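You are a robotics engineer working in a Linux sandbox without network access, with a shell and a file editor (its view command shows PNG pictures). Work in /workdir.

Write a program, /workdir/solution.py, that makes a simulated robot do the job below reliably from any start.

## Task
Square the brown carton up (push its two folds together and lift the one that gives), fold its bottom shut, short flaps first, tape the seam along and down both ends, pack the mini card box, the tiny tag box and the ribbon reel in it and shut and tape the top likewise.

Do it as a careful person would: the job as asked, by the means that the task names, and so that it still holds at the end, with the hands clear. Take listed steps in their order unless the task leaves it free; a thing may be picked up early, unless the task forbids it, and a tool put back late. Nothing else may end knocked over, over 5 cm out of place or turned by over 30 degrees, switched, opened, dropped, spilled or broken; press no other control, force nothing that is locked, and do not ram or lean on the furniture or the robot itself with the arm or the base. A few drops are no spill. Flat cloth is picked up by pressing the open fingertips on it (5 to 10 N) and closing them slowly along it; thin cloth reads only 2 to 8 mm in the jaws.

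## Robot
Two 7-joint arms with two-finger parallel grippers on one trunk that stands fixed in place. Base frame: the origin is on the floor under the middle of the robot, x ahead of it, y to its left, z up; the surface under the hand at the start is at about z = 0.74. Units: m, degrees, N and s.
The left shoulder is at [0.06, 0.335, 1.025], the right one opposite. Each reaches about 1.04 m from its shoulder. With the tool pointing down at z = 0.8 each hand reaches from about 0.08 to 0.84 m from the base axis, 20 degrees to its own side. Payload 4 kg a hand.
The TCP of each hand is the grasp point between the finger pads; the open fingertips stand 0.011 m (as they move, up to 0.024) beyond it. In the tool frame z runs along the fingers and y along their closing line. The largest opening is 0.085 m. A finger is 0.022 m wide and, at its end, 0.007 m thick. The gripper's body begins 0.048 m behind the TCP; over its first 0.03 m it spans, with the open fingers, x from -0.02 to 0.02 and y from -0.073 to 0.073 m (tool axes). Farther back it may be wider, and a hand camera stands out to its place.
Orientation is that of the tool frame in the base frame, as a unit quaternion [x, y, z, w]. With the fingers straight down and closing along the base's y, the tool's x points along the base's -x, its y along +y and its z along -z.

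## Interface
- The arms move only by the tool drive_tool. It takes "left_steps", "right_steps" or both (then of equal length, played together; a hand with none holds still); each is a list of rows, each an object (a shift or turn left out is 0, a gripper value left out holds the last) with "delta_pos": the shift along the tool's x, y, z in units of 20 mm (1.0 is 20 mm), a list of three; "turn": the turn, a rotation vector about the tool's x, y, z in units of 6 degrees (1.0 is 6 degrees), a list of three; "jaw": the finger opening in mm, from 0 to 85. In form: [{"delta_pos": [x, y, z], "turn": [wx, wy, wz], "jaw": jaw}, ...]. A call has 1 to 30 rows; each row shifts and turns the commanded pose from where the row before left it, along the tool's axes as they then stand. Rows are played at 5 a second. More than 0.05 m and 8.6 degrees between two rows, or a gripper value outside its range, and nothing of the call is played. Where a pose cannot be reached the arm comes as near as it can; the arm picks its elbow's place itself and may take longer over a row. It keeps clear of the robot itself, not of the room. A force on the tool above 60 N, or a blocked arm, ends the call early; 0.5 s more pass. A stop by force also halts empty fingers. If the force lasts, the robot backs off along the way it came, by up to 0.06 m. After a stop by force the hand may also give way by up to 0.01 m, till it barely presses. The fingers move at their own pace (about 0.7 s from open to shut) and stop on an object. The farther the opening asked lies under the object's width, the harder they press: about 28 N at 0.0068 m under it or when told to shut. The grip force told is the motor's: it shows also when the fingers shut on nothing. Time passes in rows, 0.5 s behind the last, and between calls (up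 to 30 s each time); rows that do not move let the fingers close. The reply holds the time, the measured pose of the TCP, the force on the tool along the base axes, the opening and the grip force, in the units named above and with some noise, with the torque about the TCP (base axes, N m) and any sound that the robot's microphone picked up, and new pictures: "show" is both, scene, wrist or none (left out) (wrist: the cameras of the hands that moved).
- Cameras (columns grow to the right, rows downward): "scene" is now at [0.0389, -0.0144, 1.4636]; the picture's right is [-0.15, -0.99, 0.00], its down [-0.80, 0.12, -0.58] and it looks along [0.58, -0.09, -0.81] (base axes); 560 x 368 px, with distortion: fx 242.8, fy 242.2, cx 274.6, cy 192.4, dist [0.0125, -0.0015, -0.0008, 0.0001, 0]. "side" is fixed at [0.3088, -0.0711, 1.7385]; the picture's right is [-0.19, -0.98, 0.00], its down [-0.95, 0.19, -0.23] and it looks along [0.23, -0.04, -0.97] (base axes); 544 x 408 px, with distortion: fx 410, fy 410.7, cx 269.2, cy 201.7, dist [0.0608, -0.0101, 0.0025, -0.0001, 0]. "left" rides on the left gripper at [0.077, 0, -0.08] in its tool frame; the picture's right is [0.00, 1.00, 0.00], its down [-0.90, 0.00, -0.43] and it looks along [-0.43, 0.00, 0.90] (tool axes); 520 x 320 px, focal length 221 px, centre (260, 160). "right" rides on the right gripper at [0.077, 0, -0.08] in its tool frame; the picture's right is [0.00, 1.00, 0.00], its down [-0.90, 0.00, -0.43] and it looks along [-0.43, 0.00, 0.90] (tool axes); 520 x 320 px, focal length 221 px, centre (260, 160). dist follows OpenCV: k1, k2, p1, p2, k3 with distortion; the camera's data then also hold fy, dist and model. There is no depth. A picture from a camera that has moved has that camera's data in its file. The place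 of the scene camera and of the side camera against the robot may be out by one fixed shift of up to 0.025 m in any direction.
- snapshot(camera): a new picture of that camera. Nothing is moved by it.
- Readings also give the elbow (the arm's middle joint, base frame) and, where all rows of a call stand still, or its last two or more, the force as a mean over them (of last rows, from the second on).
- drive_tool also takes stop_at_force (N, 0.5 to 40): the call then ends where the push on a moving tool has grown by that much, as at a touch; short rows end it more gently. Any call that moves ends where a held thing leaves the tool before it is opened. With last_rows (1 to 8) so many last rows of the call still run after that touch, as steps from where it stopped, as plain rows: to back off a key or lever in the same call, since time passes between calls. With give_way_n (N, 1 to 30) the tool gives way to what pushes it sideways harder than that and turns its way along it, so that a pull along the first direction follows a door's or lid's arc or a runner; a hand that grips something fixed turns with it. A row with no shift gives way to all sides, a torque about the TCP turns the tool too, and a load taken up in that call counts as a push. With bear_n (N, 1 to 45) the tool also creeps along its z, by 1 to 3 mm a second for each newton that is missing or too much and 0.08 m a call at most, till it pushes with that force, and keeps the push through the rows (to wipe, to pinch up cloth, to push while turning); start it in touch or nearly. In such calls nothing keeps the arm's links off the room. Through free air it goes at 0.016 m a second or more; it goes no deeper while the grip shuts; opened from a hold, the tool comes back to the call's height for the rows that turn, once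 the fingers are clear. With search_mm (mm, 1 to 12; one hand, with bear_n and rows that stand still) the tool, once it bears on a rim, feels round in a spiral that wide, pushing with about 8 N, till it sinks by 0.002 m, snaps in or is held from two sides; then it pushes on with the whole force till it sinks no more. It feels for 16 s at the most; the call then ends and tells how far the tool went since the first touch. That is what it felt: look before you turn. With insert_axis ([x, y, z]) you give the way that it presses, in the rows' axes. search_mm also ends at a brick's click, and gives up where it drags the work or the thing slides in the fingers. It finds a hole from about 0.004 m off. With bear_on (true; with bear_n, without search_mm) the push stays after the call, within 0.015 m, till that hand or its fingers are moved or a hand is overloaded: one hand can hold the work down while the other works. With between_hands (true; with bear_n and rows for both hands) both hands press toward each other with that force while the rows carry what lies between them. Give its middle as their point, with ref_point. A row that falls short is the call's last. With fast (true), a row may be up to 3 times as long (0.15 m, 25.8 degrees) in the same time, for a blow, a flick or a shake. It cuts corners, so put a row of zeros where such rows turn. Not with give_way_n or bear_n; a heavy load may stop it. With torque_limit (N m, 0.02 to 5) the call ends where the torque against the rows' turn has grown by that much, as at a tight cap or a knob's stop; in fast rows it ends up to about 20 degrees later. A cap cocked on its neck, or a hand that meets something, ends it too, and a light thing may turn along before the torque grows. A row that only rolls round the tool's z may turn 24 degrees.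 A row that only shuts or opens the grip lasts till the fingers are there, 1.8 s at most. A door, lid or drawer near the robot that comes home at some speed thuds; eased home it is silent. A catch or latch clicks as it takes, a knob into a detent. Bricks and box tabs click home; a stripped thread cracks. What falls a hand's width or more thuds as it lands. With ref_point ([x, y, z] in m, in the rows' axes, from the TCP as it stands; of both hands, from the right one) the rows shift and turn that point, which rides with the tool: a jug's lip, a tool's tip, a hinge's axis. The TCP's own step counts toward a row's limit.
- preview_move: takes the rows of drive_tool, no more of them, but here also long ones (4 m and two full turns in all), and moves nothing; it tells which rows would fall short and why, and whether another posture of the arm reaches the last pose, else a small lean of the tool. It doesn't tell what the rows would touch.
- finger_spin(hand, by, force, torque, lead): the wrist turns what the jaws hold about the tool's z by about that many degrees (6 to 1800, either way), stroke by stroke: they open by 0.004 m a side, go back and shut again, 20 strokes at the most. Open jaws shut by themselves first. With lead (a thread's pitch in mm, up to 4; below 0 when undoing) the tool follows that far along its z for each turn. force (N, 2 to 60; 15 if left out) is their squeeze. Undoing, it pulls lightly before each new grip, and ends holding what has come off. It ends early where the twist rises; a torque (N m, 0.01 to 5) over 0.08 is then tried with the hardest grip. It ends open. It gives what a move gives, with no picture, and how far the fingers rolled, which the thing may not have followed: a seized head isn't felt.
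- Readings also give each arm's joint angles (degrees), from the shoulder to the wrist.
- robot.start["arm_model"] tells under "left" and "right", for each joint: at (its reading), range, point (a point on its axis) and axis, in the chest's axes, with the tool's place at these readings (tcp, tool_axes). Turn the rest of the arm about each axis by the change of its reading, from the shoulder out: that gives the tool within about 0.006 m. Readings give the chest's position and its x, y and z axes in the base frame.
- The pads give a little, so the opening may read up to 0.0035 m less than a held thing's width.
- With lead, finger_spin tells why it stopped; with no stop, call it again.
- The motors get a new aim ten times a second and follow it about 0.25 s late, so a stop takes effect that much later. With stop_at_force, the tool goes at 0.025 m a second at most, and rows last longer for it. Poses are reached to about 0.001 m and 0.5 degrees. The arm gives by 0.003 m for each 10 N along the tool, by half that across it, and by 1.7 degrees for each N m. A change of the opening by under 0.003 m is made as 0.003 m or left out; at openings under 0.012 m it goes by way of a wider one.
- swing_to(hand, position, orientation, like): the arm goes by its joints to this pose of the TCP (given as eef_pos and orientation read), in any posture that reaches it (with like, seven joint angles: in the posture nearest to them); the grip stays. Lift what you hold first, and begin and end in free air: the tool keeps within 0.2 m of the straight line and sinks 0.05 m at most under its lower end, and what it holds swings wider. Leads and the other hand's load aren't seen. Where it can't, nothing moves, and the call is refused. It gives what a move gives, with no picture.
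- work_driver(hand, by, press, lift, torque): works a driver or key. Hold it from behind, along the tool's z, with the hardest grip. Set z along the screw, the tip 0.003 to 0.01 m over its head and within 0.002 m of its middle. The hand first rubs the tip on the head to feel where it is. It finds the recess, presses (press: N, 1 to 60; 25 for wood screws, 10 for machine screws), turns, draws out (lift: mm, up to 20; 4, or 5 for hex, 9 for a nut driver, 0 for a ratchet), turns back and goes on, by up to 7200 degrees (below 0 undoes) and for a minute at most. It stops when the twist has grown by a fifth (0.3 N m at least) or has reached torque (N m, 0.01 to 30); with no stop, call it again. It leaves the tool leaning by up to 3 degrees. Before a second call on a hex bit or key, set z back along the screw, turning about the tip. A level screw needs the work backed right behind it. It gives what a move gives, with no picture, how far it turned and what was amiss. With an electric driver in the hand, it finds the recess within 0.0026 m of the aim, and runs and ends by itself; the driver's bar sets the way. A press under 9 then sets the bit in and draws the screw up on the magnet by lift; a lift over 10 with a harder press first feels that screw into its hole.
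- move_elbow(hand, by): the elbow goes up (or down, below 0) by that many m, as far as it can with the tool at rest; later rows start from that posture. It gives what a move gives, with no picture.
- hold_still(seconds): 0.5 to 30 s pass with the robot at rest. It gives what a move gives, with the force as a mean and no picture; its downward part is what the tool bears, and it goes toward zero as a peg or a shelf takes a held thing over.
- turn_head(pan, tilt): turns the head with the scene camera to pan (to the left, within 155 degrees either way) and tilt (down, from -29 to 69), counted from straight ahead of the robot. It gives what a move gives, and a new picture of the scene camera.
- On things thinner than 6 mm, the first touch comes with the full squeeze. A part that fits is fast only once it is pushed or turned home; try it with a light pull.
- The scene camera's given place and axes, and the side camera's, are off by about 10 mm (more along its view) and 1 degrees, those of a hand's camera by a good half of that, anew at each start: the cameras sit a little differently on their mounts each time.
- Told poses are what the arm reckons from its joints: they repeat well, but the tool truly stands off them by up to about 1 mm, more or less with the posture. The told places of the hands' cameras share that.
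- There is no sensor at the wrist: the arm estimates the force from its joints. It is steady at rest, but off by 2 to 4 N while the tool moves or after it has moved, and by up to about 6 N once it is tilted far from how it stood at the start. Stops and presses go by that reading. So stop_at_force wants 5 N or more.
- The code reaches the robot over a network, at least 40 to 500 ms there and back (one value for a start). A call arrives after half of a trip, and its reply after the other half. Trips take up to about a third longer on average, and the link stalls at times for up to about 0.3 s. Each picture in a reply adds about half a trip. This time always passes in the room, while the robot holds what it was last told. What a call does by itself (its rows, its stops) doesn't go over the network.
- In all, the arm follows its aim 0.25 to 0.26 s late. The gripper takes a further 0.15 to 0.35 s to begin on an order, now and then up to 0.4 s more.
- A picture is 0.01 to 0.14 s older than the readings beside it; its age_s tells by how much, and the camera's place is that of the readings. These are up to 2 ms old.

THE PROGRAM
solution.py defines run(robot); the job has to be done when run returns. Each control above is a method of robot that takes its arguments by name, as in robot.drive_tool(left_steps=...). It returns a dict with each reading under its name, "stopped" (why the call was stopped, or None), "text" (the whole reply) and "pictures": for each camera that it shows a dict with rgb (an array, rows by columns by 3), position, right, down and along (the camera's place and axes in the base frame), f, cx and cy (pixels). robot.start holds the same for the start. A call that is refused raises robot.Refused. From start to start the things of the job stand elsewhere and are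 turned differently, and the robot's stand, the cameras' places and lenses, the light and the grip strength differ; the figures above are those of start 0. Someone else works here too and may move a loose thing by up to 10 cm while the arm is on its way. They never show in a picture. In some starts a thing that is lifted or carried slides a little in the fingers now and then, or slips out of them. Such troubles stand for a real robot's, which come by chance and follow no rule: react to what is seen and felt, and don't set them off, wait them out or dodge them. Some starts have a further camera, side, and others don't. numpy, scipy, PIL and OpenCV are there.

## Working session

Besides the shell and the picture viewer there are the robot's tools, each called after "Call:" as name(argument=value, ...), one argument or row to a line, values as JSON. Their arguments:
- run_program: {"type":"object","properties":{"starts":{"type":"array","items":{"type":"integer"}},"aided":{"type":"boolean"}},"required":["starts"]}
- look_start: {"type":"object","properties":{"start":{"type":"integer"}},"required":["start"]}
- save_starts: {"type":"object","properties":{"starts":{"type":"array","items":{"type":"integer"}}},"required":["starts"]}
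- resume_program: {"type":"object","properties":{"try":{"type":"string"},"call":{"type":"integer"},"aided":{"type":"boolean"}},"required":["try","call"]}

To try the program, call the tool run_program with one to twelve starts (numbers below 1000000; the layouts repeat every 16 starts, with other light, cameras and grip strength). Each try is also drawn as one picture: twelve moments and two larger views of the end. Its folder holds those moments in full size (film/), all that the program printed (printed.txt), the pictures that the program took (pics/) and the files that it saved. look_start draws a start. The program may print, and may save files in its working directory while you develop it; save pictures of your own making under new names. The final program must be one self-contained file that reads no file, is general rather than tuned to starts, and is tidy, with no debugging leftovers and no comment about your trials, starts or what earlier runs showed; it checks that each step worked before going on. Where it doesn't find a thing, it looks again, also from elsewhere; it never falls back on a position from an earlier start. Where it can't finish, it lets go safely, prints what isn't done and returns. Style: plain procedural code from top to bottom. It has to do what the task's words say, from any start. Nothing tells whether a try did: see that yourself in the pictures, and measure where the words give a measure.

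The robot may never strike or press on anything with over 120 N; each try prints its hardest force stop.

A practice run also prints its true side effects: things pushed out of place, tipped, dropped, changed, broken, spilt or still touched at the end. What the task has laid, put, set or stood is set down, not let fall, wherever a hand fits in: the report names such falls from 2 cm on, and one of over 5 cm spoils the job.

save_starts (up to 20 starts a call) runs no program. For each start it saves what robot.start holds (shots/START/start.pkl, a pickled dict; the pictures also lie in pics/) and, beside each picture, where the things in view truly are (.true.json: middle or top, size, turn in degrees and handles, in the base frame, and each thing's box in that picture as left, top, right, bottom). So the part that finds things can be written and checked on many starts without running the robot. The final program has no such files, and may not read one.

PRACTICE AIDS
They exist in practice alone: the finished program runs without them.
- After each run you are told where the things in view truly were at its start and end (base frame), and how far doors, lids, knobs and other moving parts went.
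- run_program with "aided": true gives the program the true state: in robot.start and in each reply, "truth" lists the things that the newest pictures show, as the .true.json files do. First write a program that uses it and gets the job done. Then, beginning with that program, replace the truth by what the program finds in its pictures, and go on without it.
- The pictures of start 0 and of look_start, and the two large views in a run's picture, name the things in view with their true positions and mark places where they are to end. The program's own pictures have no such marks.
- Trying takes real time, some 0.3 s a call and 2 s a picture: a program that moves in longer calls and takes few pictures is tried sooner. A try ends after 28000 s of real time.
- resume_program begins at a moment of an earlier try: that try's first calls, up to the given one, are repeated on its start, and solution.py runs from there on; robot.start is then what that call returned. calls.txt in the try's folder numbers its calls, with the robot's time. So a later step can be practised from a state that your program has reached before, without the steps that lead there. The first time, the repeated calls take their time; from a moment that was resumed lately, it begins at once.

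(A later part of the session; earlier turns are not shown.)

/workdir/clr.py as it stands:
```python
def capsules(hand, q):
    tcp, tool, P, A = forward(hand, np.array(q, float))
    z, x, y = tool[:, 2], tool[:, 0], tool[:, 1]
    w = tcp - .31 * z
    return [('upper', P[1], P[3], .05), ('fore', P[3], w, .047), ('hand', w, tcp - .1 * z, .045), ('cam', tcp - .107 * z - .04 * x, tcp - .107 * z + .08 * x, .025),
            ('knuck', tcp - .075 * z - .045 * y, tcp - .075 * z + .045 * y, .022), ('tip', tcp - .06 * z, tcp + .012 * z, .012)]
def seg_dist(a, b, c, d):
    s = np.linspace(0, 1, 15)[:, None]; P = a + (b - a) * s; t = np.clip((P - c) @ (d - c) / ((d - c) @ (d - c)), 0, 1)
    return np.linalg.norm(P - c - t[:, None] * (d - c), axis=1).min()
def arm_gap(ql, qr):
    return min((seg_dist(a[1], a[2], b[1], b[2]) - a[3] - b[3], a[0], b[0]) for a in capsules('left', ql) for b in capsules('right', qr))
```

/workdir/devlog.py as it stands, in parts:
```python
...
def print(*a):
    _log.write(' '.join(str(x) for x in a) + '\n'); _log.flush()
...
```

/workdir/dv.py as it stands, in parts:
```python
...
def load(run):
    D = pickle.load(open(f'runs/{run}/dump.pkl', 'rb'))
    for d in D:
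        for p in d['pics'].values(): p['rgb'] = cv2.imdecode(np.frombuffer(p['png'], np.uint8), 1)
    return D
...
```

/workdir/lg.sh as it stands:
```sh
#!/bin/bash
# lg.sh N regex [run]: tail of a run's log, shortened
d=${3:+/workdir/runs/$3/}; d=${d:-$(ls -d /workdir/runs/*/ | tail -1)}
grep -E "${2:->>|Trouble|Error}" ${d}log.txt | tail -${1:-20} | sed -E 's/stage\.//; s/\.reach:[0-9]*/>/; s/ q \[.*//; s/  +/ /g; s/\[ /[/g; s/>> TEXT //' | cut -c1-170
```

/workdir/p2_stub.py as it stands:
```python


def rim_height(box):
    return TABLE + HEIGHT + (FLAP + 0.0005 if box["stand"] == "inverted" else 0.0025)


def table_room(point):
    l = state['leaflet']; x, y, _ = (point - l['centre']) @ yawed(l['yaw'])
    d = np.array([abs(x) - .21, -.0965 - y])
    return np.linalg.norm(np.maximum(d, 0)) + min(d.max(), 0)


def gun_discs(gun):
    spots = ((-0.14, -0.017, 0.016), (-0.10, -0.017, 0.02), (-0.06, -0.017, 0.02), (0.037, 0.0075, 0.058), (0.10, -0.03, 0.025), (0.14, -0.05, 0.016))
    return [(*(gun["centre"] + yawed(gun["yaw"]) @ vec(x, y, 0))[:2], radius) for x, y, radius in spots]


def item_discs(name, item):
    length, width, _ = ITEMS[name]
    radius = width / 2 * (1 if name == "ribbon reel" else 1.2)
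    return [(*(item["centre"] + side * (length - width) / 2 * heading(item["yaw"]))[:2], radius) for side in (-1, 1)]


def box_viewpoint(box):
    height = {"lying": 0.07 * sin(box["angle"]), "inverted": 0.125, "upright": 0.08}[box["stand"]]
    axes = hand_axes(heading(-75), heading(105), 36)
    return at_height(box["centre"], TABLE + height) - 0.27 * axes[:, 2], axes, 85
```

```bash
cd /workdir && ls runs | tail -8 && ./lg.sh 70 '>>' 035_start0 | cut -c1-150; python3 dv.py 035_start0
```

```text
030_start0
030_start10
030_start12
031_start0
032_start0
033_start0
034_start0
035_start0
>> #156 t480 box inverted [0.497 -0.18 ] z0.854 y194 a87.7 d [-0. -1.] 0 bb=90 fb=90 lb=90 rb=92
>> #157 held [-0.0453 -0.0167 0.0009] rot [0.5 9.7 0.1] roller [0.39 -0.384 0.936]
>> free F [-4.3 -3.8 -2.6] T 0.1 g22.0 roller [-119.7 0.9 -63.9] rot [0.6 9.1 -0.2] box [0.493, -0.181] 14.0
>> far -0.062 0.008 F [-7.5 -2.6 -4.9] T 0.73 g22.4 roller [-109.8 1.1 -66. ] rot [0.4 9.2 0.9] box [0.493, -0.181] 14.0
>> far -0.05 0.009 F [-7.5 -3.1 -4.5] T 0.84 g22.4 roller [-108.6 2.6 -54. ] rot [-0.1 9.2 0.8] box [0.493, -0.181] 15.0
heard: rip
>> far -0.04 0.011 F [-8.1 -3. -4.7] T 1.02 g22.4 roller [-109.3 2.8 -44.9] rot [-0.8 9.3 1.6] box [0.493, -0.181] 15.0
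heard: rip
>> far -0.03 0.012 F [-7.9 -2.2 -5.2] T 0.91 g22.4 roller [-110.3 2.5 -35.4] rot [0.2 9.1 1.9] box [0.492, -0.181] 15.0
>> far -0.02 0.013 F [-7.3 -2.4 -4.7] T 0.99 g22.4 roller [-109.3 2.9 -25.3] rot [-0.2 8.9 2. ] box [0.492, -0.181] 15.0
heard: rip
>> far -0.008 0.014 F [-8. -3.7 -4.7] T 1.0 g22.8 roller [-108.1 3.8 -13.3] rot [-0.2 8.9 1.9] box [0.492, -0.181] 15.0
heard: rip
>> over F [-4.6 -2.8 -3. ] T 0.25 g22.0 roller [-93.7 2.6 10.6] rot [-0.2 9.3 0.2] box [0.493, -0.181] 15.0
>> down F [-4.4 -3. 4.3] T 0.09 g22.0 roller [-93.5 -0.5 10.8] rot [0. 9.6 -0.1] box [0.493, -0.181] 15.0
heard: rip
>> -50 F [-5.6 -2.6 5.1] T 0.01 g22.0 roller [-51.1 -1.4 10.5] rot [0.5 9.6 0.1] box [0.493, -0.181] 15.0
heard: rip, rip
>> 10 F [-4.5 -4. 3.1] T 0.06 g22.0 roller [8.8 -0.9 10.5] rot [0.5 9.5 0.2] box [0.493, -0.181] 15.0
>> pinned F [-2.5 -2.8 -3.5] T 0.28 g22.0 roller [10.8 -0.7 10.9] rot [0. 9.4 0. ] box [0.494, -0.182] 15.0
>> #185 held [-0.0463 -0.0169 0.001 ] rot [1. 9.2 -0.2] roller [0.486 -0.182 0.913]
>> 90 F [-4.1 -1.6 -3.3] T 0.31 g22.0 roller [90.9 -1.4 12.8] rot [0.4 9. -0. ] box [0.494, -0.182] 15.0
>> repinned F [-3.5 -2.8 -3.4] T 0.37 g22.0 roller [88.6 -1.4 11.4] rot [-0.4 9.1 0.1] box [0.494, -0.183] 15.0
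heard: snap
>> -20 F [-2.7 -2.7 -4.4] T 0.28 g22.0 roller [112. -2.5 19.8] rot [-0.4 9.4 -0. ] box [0.494, -0.183] 15.0
>> -58 F [-3.3 -2.6 -3.3] T 0.16 g22.0 roller [115.8 -2.7 20.4] rot [-0.7 9.6 0.4] box [0.494, -0.183] 15.0
>> #195 held [-0.0457 -0.0176 0.0009] rot [-0.7 9.6 0.4] roller [0.384 -0.206 0.922]
>> free F [-4.7 -2.2 -2.5] T 0.06 g22.0 roller [120.1 -1.4 -1. ] rot [-0.6 9.2 -0.1] box [0.494, -0.183] 15.0
heard: rip
>> near -0.002 0.008 F [2.5 -3. -1.1] T -0.33 g22.0 roller [109.2 -0.6 -2.9] rot [0.8 8.1 -0.8] box [0.495, -0.183] 15.0
>> near -0.015 0.01 F [2.3 -3.7 -2.8] T -0.62 g22.4 roller [108.5 -0.1 -17.7] rot [0.8 8.1 -1.1] box [0.496, -0.183] 15.0
heard: rip
>> near -0.03 0.009 F [0.3 -3.5 -3.3] T -0.44 g22.4 roller [110.7 0.2 -34.6] rot [1. 7.8 -1.8] box [0.495, -0.183] 15.0
>> near -0.045 0.008 F [-1.2 -4.1 -3.2] T -0.16 g22.4 roller [110.5 0. -47.8] rot [1.1 7.8 -1.5] box [0.495, -0.183] 15.0
>> near -0.064 0.008 F [-1.4 -3.1 -3.6] T -0.28 g22.4 roller [110.4 -0.6 -66.7] rot [0.7 8.2 -1.5] box [0.495, -0.183] 15.0
>> tilt -48 F [-1.3 -2.2 -4.1] T 0.05 g22.4 roller [111. 1.5 -66. ] rot [0.5 7.7 -1.5] box [0.495, -0.183] 15.0
heard: snap
>> tilt -40 F [2.2 -2.1 -1.5] T -0.22 g22.4 roller [111.2 -0.1 -63.3] rot [0.3 7.9 -0.9] box [0.495, -0.183] 15.0
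>> tilt -33 F [4.4 -3.1 1.6] T -0.54 g22.4 roller [119.1 -1.9 -61.5] rot [0.8 8. -1.1] box [0.495, -0.183] 15.0
>> #221 t552 box inverted [0.497 -0.179] z0.854 y195 a87.5 d [0. 1.] 1 bb=90 fb=90 lb=91 rb=92
>> END real 154 s card [0.633, 0.079, 0.756] y9 t0 | tag [0.503, 0.1, 0.754] y144 t0 | reel [0.764, 0.078, 0.753] y-167 t0 | tape [0.438, -0.412, 1.07
0:box#156sl 1:held#157r 2:held#159r 3:held#161r 4:held#163r 5:held#165r 6:held#167r 7:held#169r 8:held#171r 9:held#173r 10:held#175r 11:held#177r 12:held#179r 13:held#184rl 14:held#185r 15:held#187r 16:held#190rl 17:held#192r 18:held#194r 19:held#195r 20:held#197r 21:held#199r 22:held#201r 23:held#203r 24:held#205r 25:held#207r 26:held#209r 27:held#211r 28:held#213r 29:box#221sl
```

```bash
cd /workdir && python3 dv.py 035_start0 2 1.6 13l 16l 29l 29s@160,100,420,300
```

```text
(no output)
```

View /workdir/tmp/v.png

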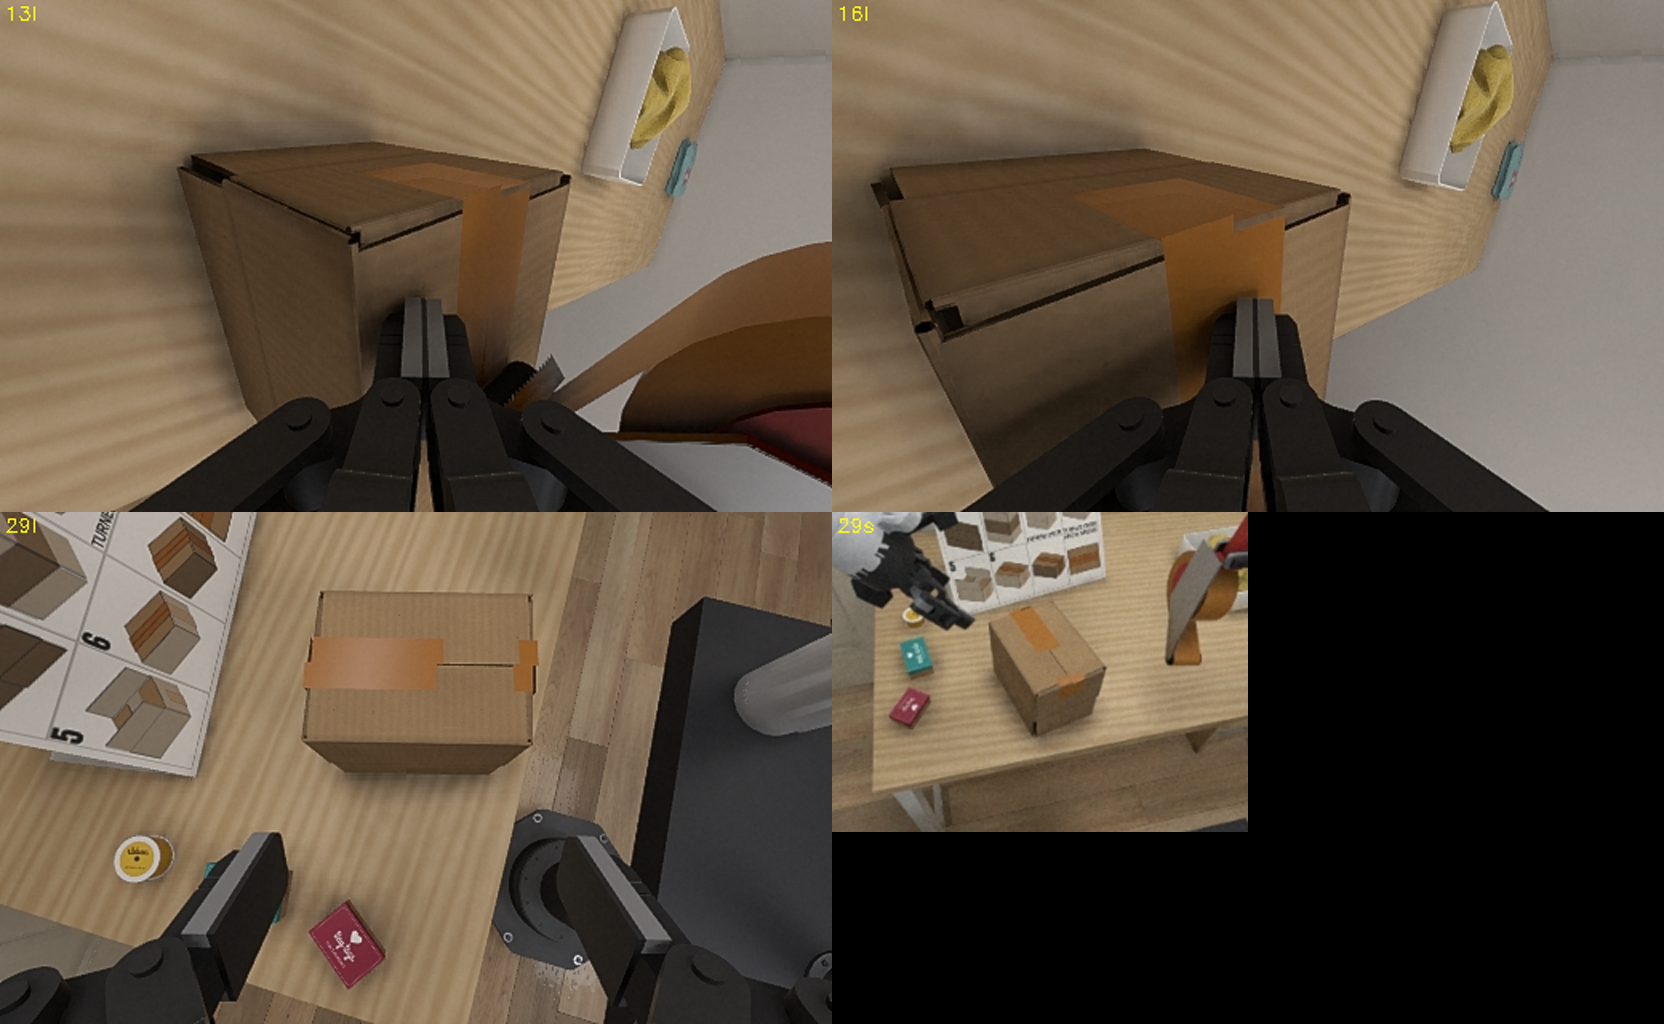

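```bash
cd /workdir && grep -vE 'TEXT|heard' runs/035_start0/log.txt | sed -n '20,48p' | sed -E 's/stage\.//; s/ q \[.*//; s/  +/ /g' | cut -c1-150; sed -n '176,192p' runs/035_start0/calls.txt | cut -c1-220
```

```text
 #174 t498 .stage:1017 r [ 0.62 -0.149 1.1 ] e [0 1 3] 0.1 F [4 4 4] T [-0.1 -0.1 0.1] g22.0
>> down F [-4.4 -3. 4.3] T 0.09 g22.0 roller [-93.5 -0.5 10.8] rot [ 0. 9.6 -0.1] box [0.493, -0.181] 15.0
 #176 t500 .stage:1018 r [ 0.578 -0.158 1.1 ] e [0 2 3] 0.1 F [5 4 5] T [-0.1 -0. 0.3] g22.0
>> -50 F [-5.6 -2.6 5.1] T 0.01 g22.0 roller [-51.1 -1.4 10.5] rot [0.5 9.6 0.1] box [0.493, -0.181] 15.0
 #178 t502 .stage:1019 r [ 0.52 -0.174 1.1 ] e [0 2 2] 0.2 F [3 5 3] T [ 0. -0.1 0.1] g22.0
>> 10 F [-4.5 -4. 3.1] T 0.06 g22.0 roller [ 8.8 -0.9 10.5] rot [0.5 9.5 0.2] box [0.493, -0.181] 15.0
 #181 t508 .stage:1020 l [ 0.542 -0.102 0.938] e [1 0 0] 0.2 F [2 2 1] T [-0. 0.2 -0.3] g0.0
 #182 t509 .stage:1021 l [ 0.542 -0.103 0.921] e [ 0 -1 10] 0.7 F [-1 1 18] T [ 0.2 0.3 -0.1] g0.0
>> pinned F [-2.5 -2.8 -3.5] T 0.28 g22.0 roller [10.8 -0.7 10.9] rot [0. 9.4 0. ] box [0.494, -0.182] 15.0
>> #185 held [-0.0463 -0.0169 0.001 ] rot [ 1. 9.2 -0.2] roller [ 0.486 -0.182 0.913]
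 #186 t512 .stage:1022 r [ 0.442 -0.193 1.102] e [-1 2 3] 0.5 F [ 4 2 -3] T [-0.2 -0.4 0. ] g22.0
>> 90 F [-4.1 -1.6 -3.3] T 0.31 g22.0 roller [90.9 -1.4 12.8] rot [ 0.4 9. -0. ] box [0.494, -0.182] 15.0
 #188 t516 .stage:1023 l [ 0.555 -0.156 0.921] e [ 1 -2 13] 1.0 F [ 0 0 19] T [ 0.2 0.4 -0.1] g0.0
>> repinned F [-3.5 -2.8 -3.4] T 0.37 g22.0 roller [88.6 -1.4 11.4] rot [-0.4 9.1 0.1] box [0.494, -0.183] 15.0
 #191 t519 .stage:1024 r [ 0.356 -0.214 1.109] e [0 2 3] 0.4 F [ 2 3 -4] T [-0.1 -0.3 -0.2] g22.0
>> -20 F [-2.7 -2.7 -4.4] T 0.28 g22.0 roller [112. -2.5 19.8] rot [-0.4 9.4 -0. ] box [0.494, -0.183] 15.0
 #193 t523 .stage:1025 r [ 0.247 -0.241 1.049] e [-1 2 3] 0.4 F [ 3 3 -3] T [-0. -0.2 -0. ] g22.0
>> -58 F [-3.3 -2.6 -3.3] T 0.16 g22.0 roller [115.8 -2.7 20.4] rot [-0.7 9.6 0.4] box [0.494, -0.183] 15.0
>> #195 held [-0.0457 -0.0176 0.0009] rot [-0.7 9.6 0.4] roller [ 0.384 -0.206 0.922]
 #196 t524 .stage:1026 r [ 0.245 -0.242 1.03 ] e [-1 2 3] 0.4 F [ 4 3 -2] T [-0.3 -0.1 0.2] g22.0
>> free F [-4.7 -2.2 -2.5] T 0.06 g22.0 roller [120.1 -1.4 -1. ] rot [-0.6 9.2 -0.1] box [0.494, -0.183] 15.0
 #198 t526 .stage:1028 r [ 0.258 -0.238 1.031] e [-2 2 4] 1.1 F [-3 2 -1] T [-0.6 0.2 -0.1] g22.0
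>> near -0.002 0.008 F [ 2.5 -3. -1.1] T -0.33 g22.0 roller [109.2 -0.6 -2.9] rot [ 0.8 8.1 -0.8] box [0.495, -0.183] 15.0
 #200 t527 .stage:1028 r [ 0.26 -0.238 1.018] e [-2 2 4] 1.3 F [-3 3 -3] T [-0.5 0.5 -0.1] g22.4
>> near -0.015 0.01 F [ 2.3 -3.7 -2.8] T -0.62 g22.4 roller [108.5 -0.1 -17.7] rot [ 0.8 8.1 -1.1] box [0.496, -0.183] 15.0
 #202 t529 .stage:1028 r [ 0.26 -0.238 1.002] e [-2 2 3] 1.2 F [-1 3 -3] T [-0.3 0.4 0.1] g22.4
>> near -0.03 0.009 F [ 0.3 -3.5 -3.3] T -0.44 g22.4 roller [110.7 0.2 -34.6] rot [ 1. 7.8 -1.8] box [0.495, -0.183] 15.0
 #204 t530 .stage:1028 r [ 0.258 -0.237 0.987] e [-2 3 3] 1.0 F [ 0 4 -3] T [-0.3 0.1 0.2] g22.4
>> near -0.045 0.008 F [-1.2 -4.1 -3.2] T -0.16 g22.4 roller [110.5 0. -47.8] rot [ 1.1 7.8 -1.5] box [0.495, -0.183] 15.0
176 499.7 s drive_tool
177 499.8 s snapshot
178 502.0 s drive_tool
179 502.0 s snapshot
180 503.6 s drive_tool
181 507.6 s drive_tool
182 509.1 s drive_tool
183 509.2 s snapshot
184 509.3 s snapshot
185 509.4 s snapshot
186 512.2 s drive_tool
187 512.3 s snapshot
188 515.7 s drive_tool
189 515.7 s snapshot
190 515.8 s snapshot
191 518.8 s drive_tool
192 518.9 s snapshot
```

```bash
cd /workdir && python3 - <<'E'
import json,glob,numpy as np
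for s in range(16):
    T={}
    for f in glob.glob(f'shots/{s}/pics/*.true.json'):
        j=json.load(open(f))
        for t in (j if isinstance(j,list) else j.get('things',j)):
            T[t['name']]=t
    o=[]
    for n in ('brown carton','mini card box','tiny tag box','ribbon reel','red tape gun','carton leaflet'):
        k=[t for m,t in T.items() if m==n or m.endswith(n)]
        if k:
            t=k[0];c=t['centre']; o.append('%s(%.2f,%.2f,%d)'%(n.split()[1][:4],c[0],c[1],t['yaw'])+('r%.2f'%np.hypot(c[0]-.06,c[1]-.335) if n in('mini card box','tiny tag box','ribbon reel') else ''))
    print(s,' '.join(o))
print([ (n,t.get('size')) for n,t in T.items() if 'flap' not in n and 'wall' not in n])
E
cat mock.py | head -85
```

```text
0 cart(0.48,-0.08,-83) card(0.63,0.08,9)r0.63 tag(0.50,0.10,144)r0.50 reel(0.76,0.08,-167)r0.75 tape(0.54,-0.52,5) leaf(0.88,-0.22,-81)
1 cart(0.57,-0.02,-87) card(0.49,0.16,138)r0.46 tag(0.38,0.00,97)r0.47 reel(0.68,0.12,163)r0.65 tape(0.54,-0.46,-25) leaf(0.87,-0.04,-103)
2 cart(0.42,-0.06,-102) card(0.48,0.16,-95)r0.45 tag(0.38,0.11,128)r0.39 reel(0.59,0.06,-128)r0.60 tape(0.46,-0.39,16) leaf(0.79,-0.14,-88)
3 cart(0.52,-0.14,-103) card(0.58,0.12,-124)r0.56 tag(0.59,0.01,173)r0.62 reel(0.68,0.15,22)r0.65 tape(0.51,-0.48,0)
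4 cart(0.50,-0.15,-90) card(0.64,0.07,21)r0.63 tag(0.33,0.00,-179)r0.43 reel(0.49,0.04,-120)r0.52 tape(0.45,-0.51,23) leaf(0.82,-0.16,-88)
5 cart(0.56,-0.20,-96) card(0.57,0.04,119)r0.60 tag(0.69,0.06,-52)r0.69 reel(0.38,-0.05,-87)r0.50 tape(0.55,-0.50,-16)
6 cart(0.52,-0.22,-106) card(0.50,0.02,145)r0.54 tag(0.38,-0.05,50)r0.50 reel(0.64,-0.08,81)r0.71 tape(0.61,-0.53,-2) leaf(0.87,-0.23,-80)
7 cart(0.41,-0.11,-85) card(0.45,0.07,16)r0.48 tag(0.33,0.10,166)r0.36 reel(0.53,0.16,-142)r0.50 tape(0.41,-0.48,-19) leaf(0.70,-0.04,-94)
8 cart(0.43,0.01,-97) card(0.57,0.17,-73)r0.53 tag(0.29,0.21,57)r0.26 reel(0.29,0.12,-162)r0.32 tape(0.50,-0.33,17) leaf(0.82,-0.04,-78)
9 cart(0.58,-0.12,-74) card(0.73,0.09,111)r0.71 tag(0.43,0.11,42)r0.44 reel(0.61,0.06,65)r0.62 tape(0.56,-0.51,15) leaf(0.88,-0.26,-92)
10 cart(0.35,-0.14,-105) card(0.46,0.05,99)r0.49 tag(0.33,0.04,113)r0.40 reel(0.63,0.10,5)r0.61 tape(0.40,-0.51,13) leaf(0.70,-0.20,-85)
11 cart(0.50,-0.16,-100) card(0.52,0.00,-85)r0.57 tag(0.62,0.08,-178)r0.62 reel(0.64,-0.03,131)r0.68 tape(0.57,-0.52,-5) leaf(0.83,-0.19,-83)
12 cart(0.47,-0.09,-20) card(0.54,0.10,113)r0.54 tag(0.35,0.11,89)r0.37 reel(0.65,0.13,51)r0.63 tape(0.56,-0.46,-17)
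13 cart(0.51,-0.14,-98) card(0.56,0.03,176)r0.58 tag(0.43,0.05,-133)r0.47 reel(0.70,0.00,137)r0.72 tape(0.53,-0.51,1) leaf(0.91,-0.13,-83)
14 cart(0.43,-0.16,-21) card(0.62,0.07,98)r0.62 tag(0.34,0.06,-54)r0.39 reel(0.45,0.03,25)r0.49 tape(0.51,-0.55,8) leaf(0.79,-0.28,-87)
15 cart(0.50,-0.16,-112) card(0.48,0.09,90)r0.49 tag(0.37,0.08,-65)r0.41 reel(0.68,0.11,144)r0.65 tape(0.48,-0.49,-8) leaf(0.86,-0.21,-73)
[('brown carton', [0.19, 0.091, 0.004]), ('mini card box', [0.09, 0.055, 0.032]), ('brown carton inside', [0.178, 0.123]), ('tiny tag box', [0.075, 0.05, 0.028]), ('ribbon reel', [0.052, 0.052, 0.026]), ('red tape gun', [0.307, 0.125, 0.058]), ('carton leaflet', [0.42, 0.193, 0.265])]
import sys, pickle, json, numpy as np
from multiprocessing import Pool
exec(open('p1_move.py').read()); exec(open('p2_stub.py').read()); exec(open('p3_job.py').read()); exec(open('clr.py').read())
def layout(s):
    th={}
    for c in ['scene','side','left','right']:
        try: j=json.load(open(f'shots/{s}/pics/000_{c}.true.json'))
        except Exception as e: continue
        for t in j['things']: th[t['name']]=t
    return th
def where():
    f=sys._getframe(); names=[]
    while f:
        if f.f_code.co_filename=='<string>' and f.f_code.co_name not in('go','move','move_both','swing','run'): names.append(f.f_code.co_name)
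        f=f.f_back
    return '.'.join(n for n in names[::-1] if n!='shut_and_tape')
class Robot:
    class Refused(Exception): pass
    def __init__(s,start):
        s.start=start; s.q={h:vec(*start[h+'_joint angles']) for h in HANDS}; s.gap={h:85 for h in HANDS}; s.t=0; s.low={}; s.near={}; s.swings=[]
        s.p={h:(vec(*start[h+'_eef_pos']),Rotation.from_quat(start[h+'_orientation']).as_matrix()) for h in HANDS}
    def reply(s):
        r={'stopped':None,'text':'','time':s.t}
        for h in HANDS: r.update({h+'_eef_pos':s.p[h][0],h+'_orientation':Rotation.from_matrix(s.p[h][1]).as_quat(),h+'_joint angles':s.q[h],h+'_finger_gap':s.gap[h]/1000,h+'_force':[0,0,0]})
        return r
    def drive_tool(s,**kw):
        for i in range(30):
          for h in HANDS:
            for r in kw.get(h+'_steps',[])[i:i+1]:
                p,R=s.p[h]; s.p[h]=(p+R@vec(*r['delta_pos'])*.02,R@Rotation.from_rotvec(np.radians(vec(*r['turn'])*6)).as_matrix())
                if 'jaw' in r: s.gap[h]=r['jaw'] if r['jaw'] else 22
                q=inverse(h,s.p[h],s.q[h]); a=state['arms'][h]; k=where()+':'+h[0]
                if q is None:
                    s.low[k]=(-1,0); len(sys.argv)>1 and INFO.append("\n"+str((k,round(s.t),s.p[h][0].round(2),s.p[h][1][:,2].round(2),s.q[h].round()))); f=postures(h,s.p[h]); q=f[0] if f else s.q[h]
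                else:
                    m=np.minimum(q-a['low'],a['high']-q); s.low[k]=min(s.low.get(k,(99,0)),(int(m.min()),int(m.argmin())+1))
                s.q[h]=q
                if i%3==0 and (h=='right' or 'right_steps' not in kw): s.near[k[:-2]]=min(s.near.get(k[:-2],(9,)),arm_gap(s.q['left'],s.q['right']))
        s.t+=.2*max(len(kw.get(h+'_steps',[])) for h in HANDS)+.8
        return s.reply()
    def swing_to(s,hand,position,orientation,like):
        for f in (.2,.4,.6,.8,1):
            q=dict(s.q); q[hand]=q[hand]+(vec(*like)-q[hand])*f; k=where()+'.swing'; s.near[k]=min(s.near.get(k,(9,)),arm_gap(q['left'],q['right']))
        s.t+=np.abs(vec(*like)-s.q[hand]).max()/50; s.ns=getattr(s,'ns',0)+1
        s.q[hand]=vec(*like); s.p[hand]=(vec(*position),Rotation.from_quat(orientation).as_matrix()); s.t+=1; k=where().replace('.reach','')+':'+hand[0]; s.swings+=[k]*(s.swings[-1:]!=[k]); return s.reply()
    def hold_still(s,seconds): s.t+=seconds; return s.reply()
def thing(n): t=T[n]; return {'centre':at_height(t['centre'],0),'yaw':t['yaw']}
def survey():
    for h in HANDS: park(h)
    c=thing('brown carton'); flat={'stand':'lying','centre':c['centre']+.0675*heading(c['yaw']),'yaw':c['yaw'],'angle':2}
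    state['discs']={n:item_discs(n,thing(n)) for n in ITEMS}; state['discs']['gun']=gun_discs(thing('red tape gun'))
    l=thing('carton leaflet') if 'carton leaflet' in T else {'centre':vec(.88,-.15,0),'yaw':-90}
    state['leaflet']=l
    INFO.append('sq %s->%s'%(np.r_[flat['centre'][:2],flat['yaw']].round(2),np.r_[squaring_place(flat)[0][:2],squaring_place(flat)[1]].round(2))); INFO.append('B %s %s'%(working_place()[0][:2].round(2),working_place()[1]))
    for h,az in (('left',(-120,0,120)),('right',(-120,0,120))):
        for a in az: reach(h,[viewpoint(h,at_height(flat['centre'],TABLE),.29,a)])
        park(h)
    return flat
def find_box(box,stay=False):
    if not stay:
        if state['robot'].gap['right']!=22 or aimed('right')[0][2]<1.11: park('right')
        reach('left',[box_viewpoint(box)])
    return box
def find_gun():
    g=thing('red tape gun'); reach('right',[viewpoint('right',at_height(g['centre'],TABLE+.03),.2)]); return g
def find_item(n):
    i=thing(n); reach('left',[viewpoint('left',at_height(i['centre'],TABLE+.03),.15)]); return i
def gun_in_hand(): return {'droop':3,'tcp':GUN_GRIP-GUN_ROLLER,'tool':pitched(-3)@yawed(180)@DOWN}
def look_at_tape(box): pass
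def look_at_far_end(box): pass
np.set_printoptions(suppress=True)
def check_held(n): pass
def one(s):
    global T,INFO; T=layout(s); INFO=[]; state.clear()
    r=Robot(pickle.load(open(f'shots/{s}/start.pkl','rb')))
    try: run(r)
    except Trouble as e:
        import traceback; INFO.append('TROUBLE %s in %s'%(e,[f.name for f in traceback.extract_tb(e.__traceback__)][2:]))
    return '%d t=%.0f %s\n     low: %s%s'%(s,r.t,' '.join(INFO),' '.join('%s=%d(q%d)'%(k,*v) for k,v in r.low.items() if v[0]<8)+'\n     near: '+' '.join('%s=%d(%s/%s)'%(k,v[0]*1000,*v[1:]) for k,v in r.near.items() if v[0]<.05),'\n     swings: '+' '.join(r.swings) if len(sys.argv)>1 else ' | %d swings'%r.ns)
if __name__=='__main__':
    for l in Pool(2).imap(one,[int(a) for a in sys.argv[1:]] or range(16)): print(l,flush=True)
```

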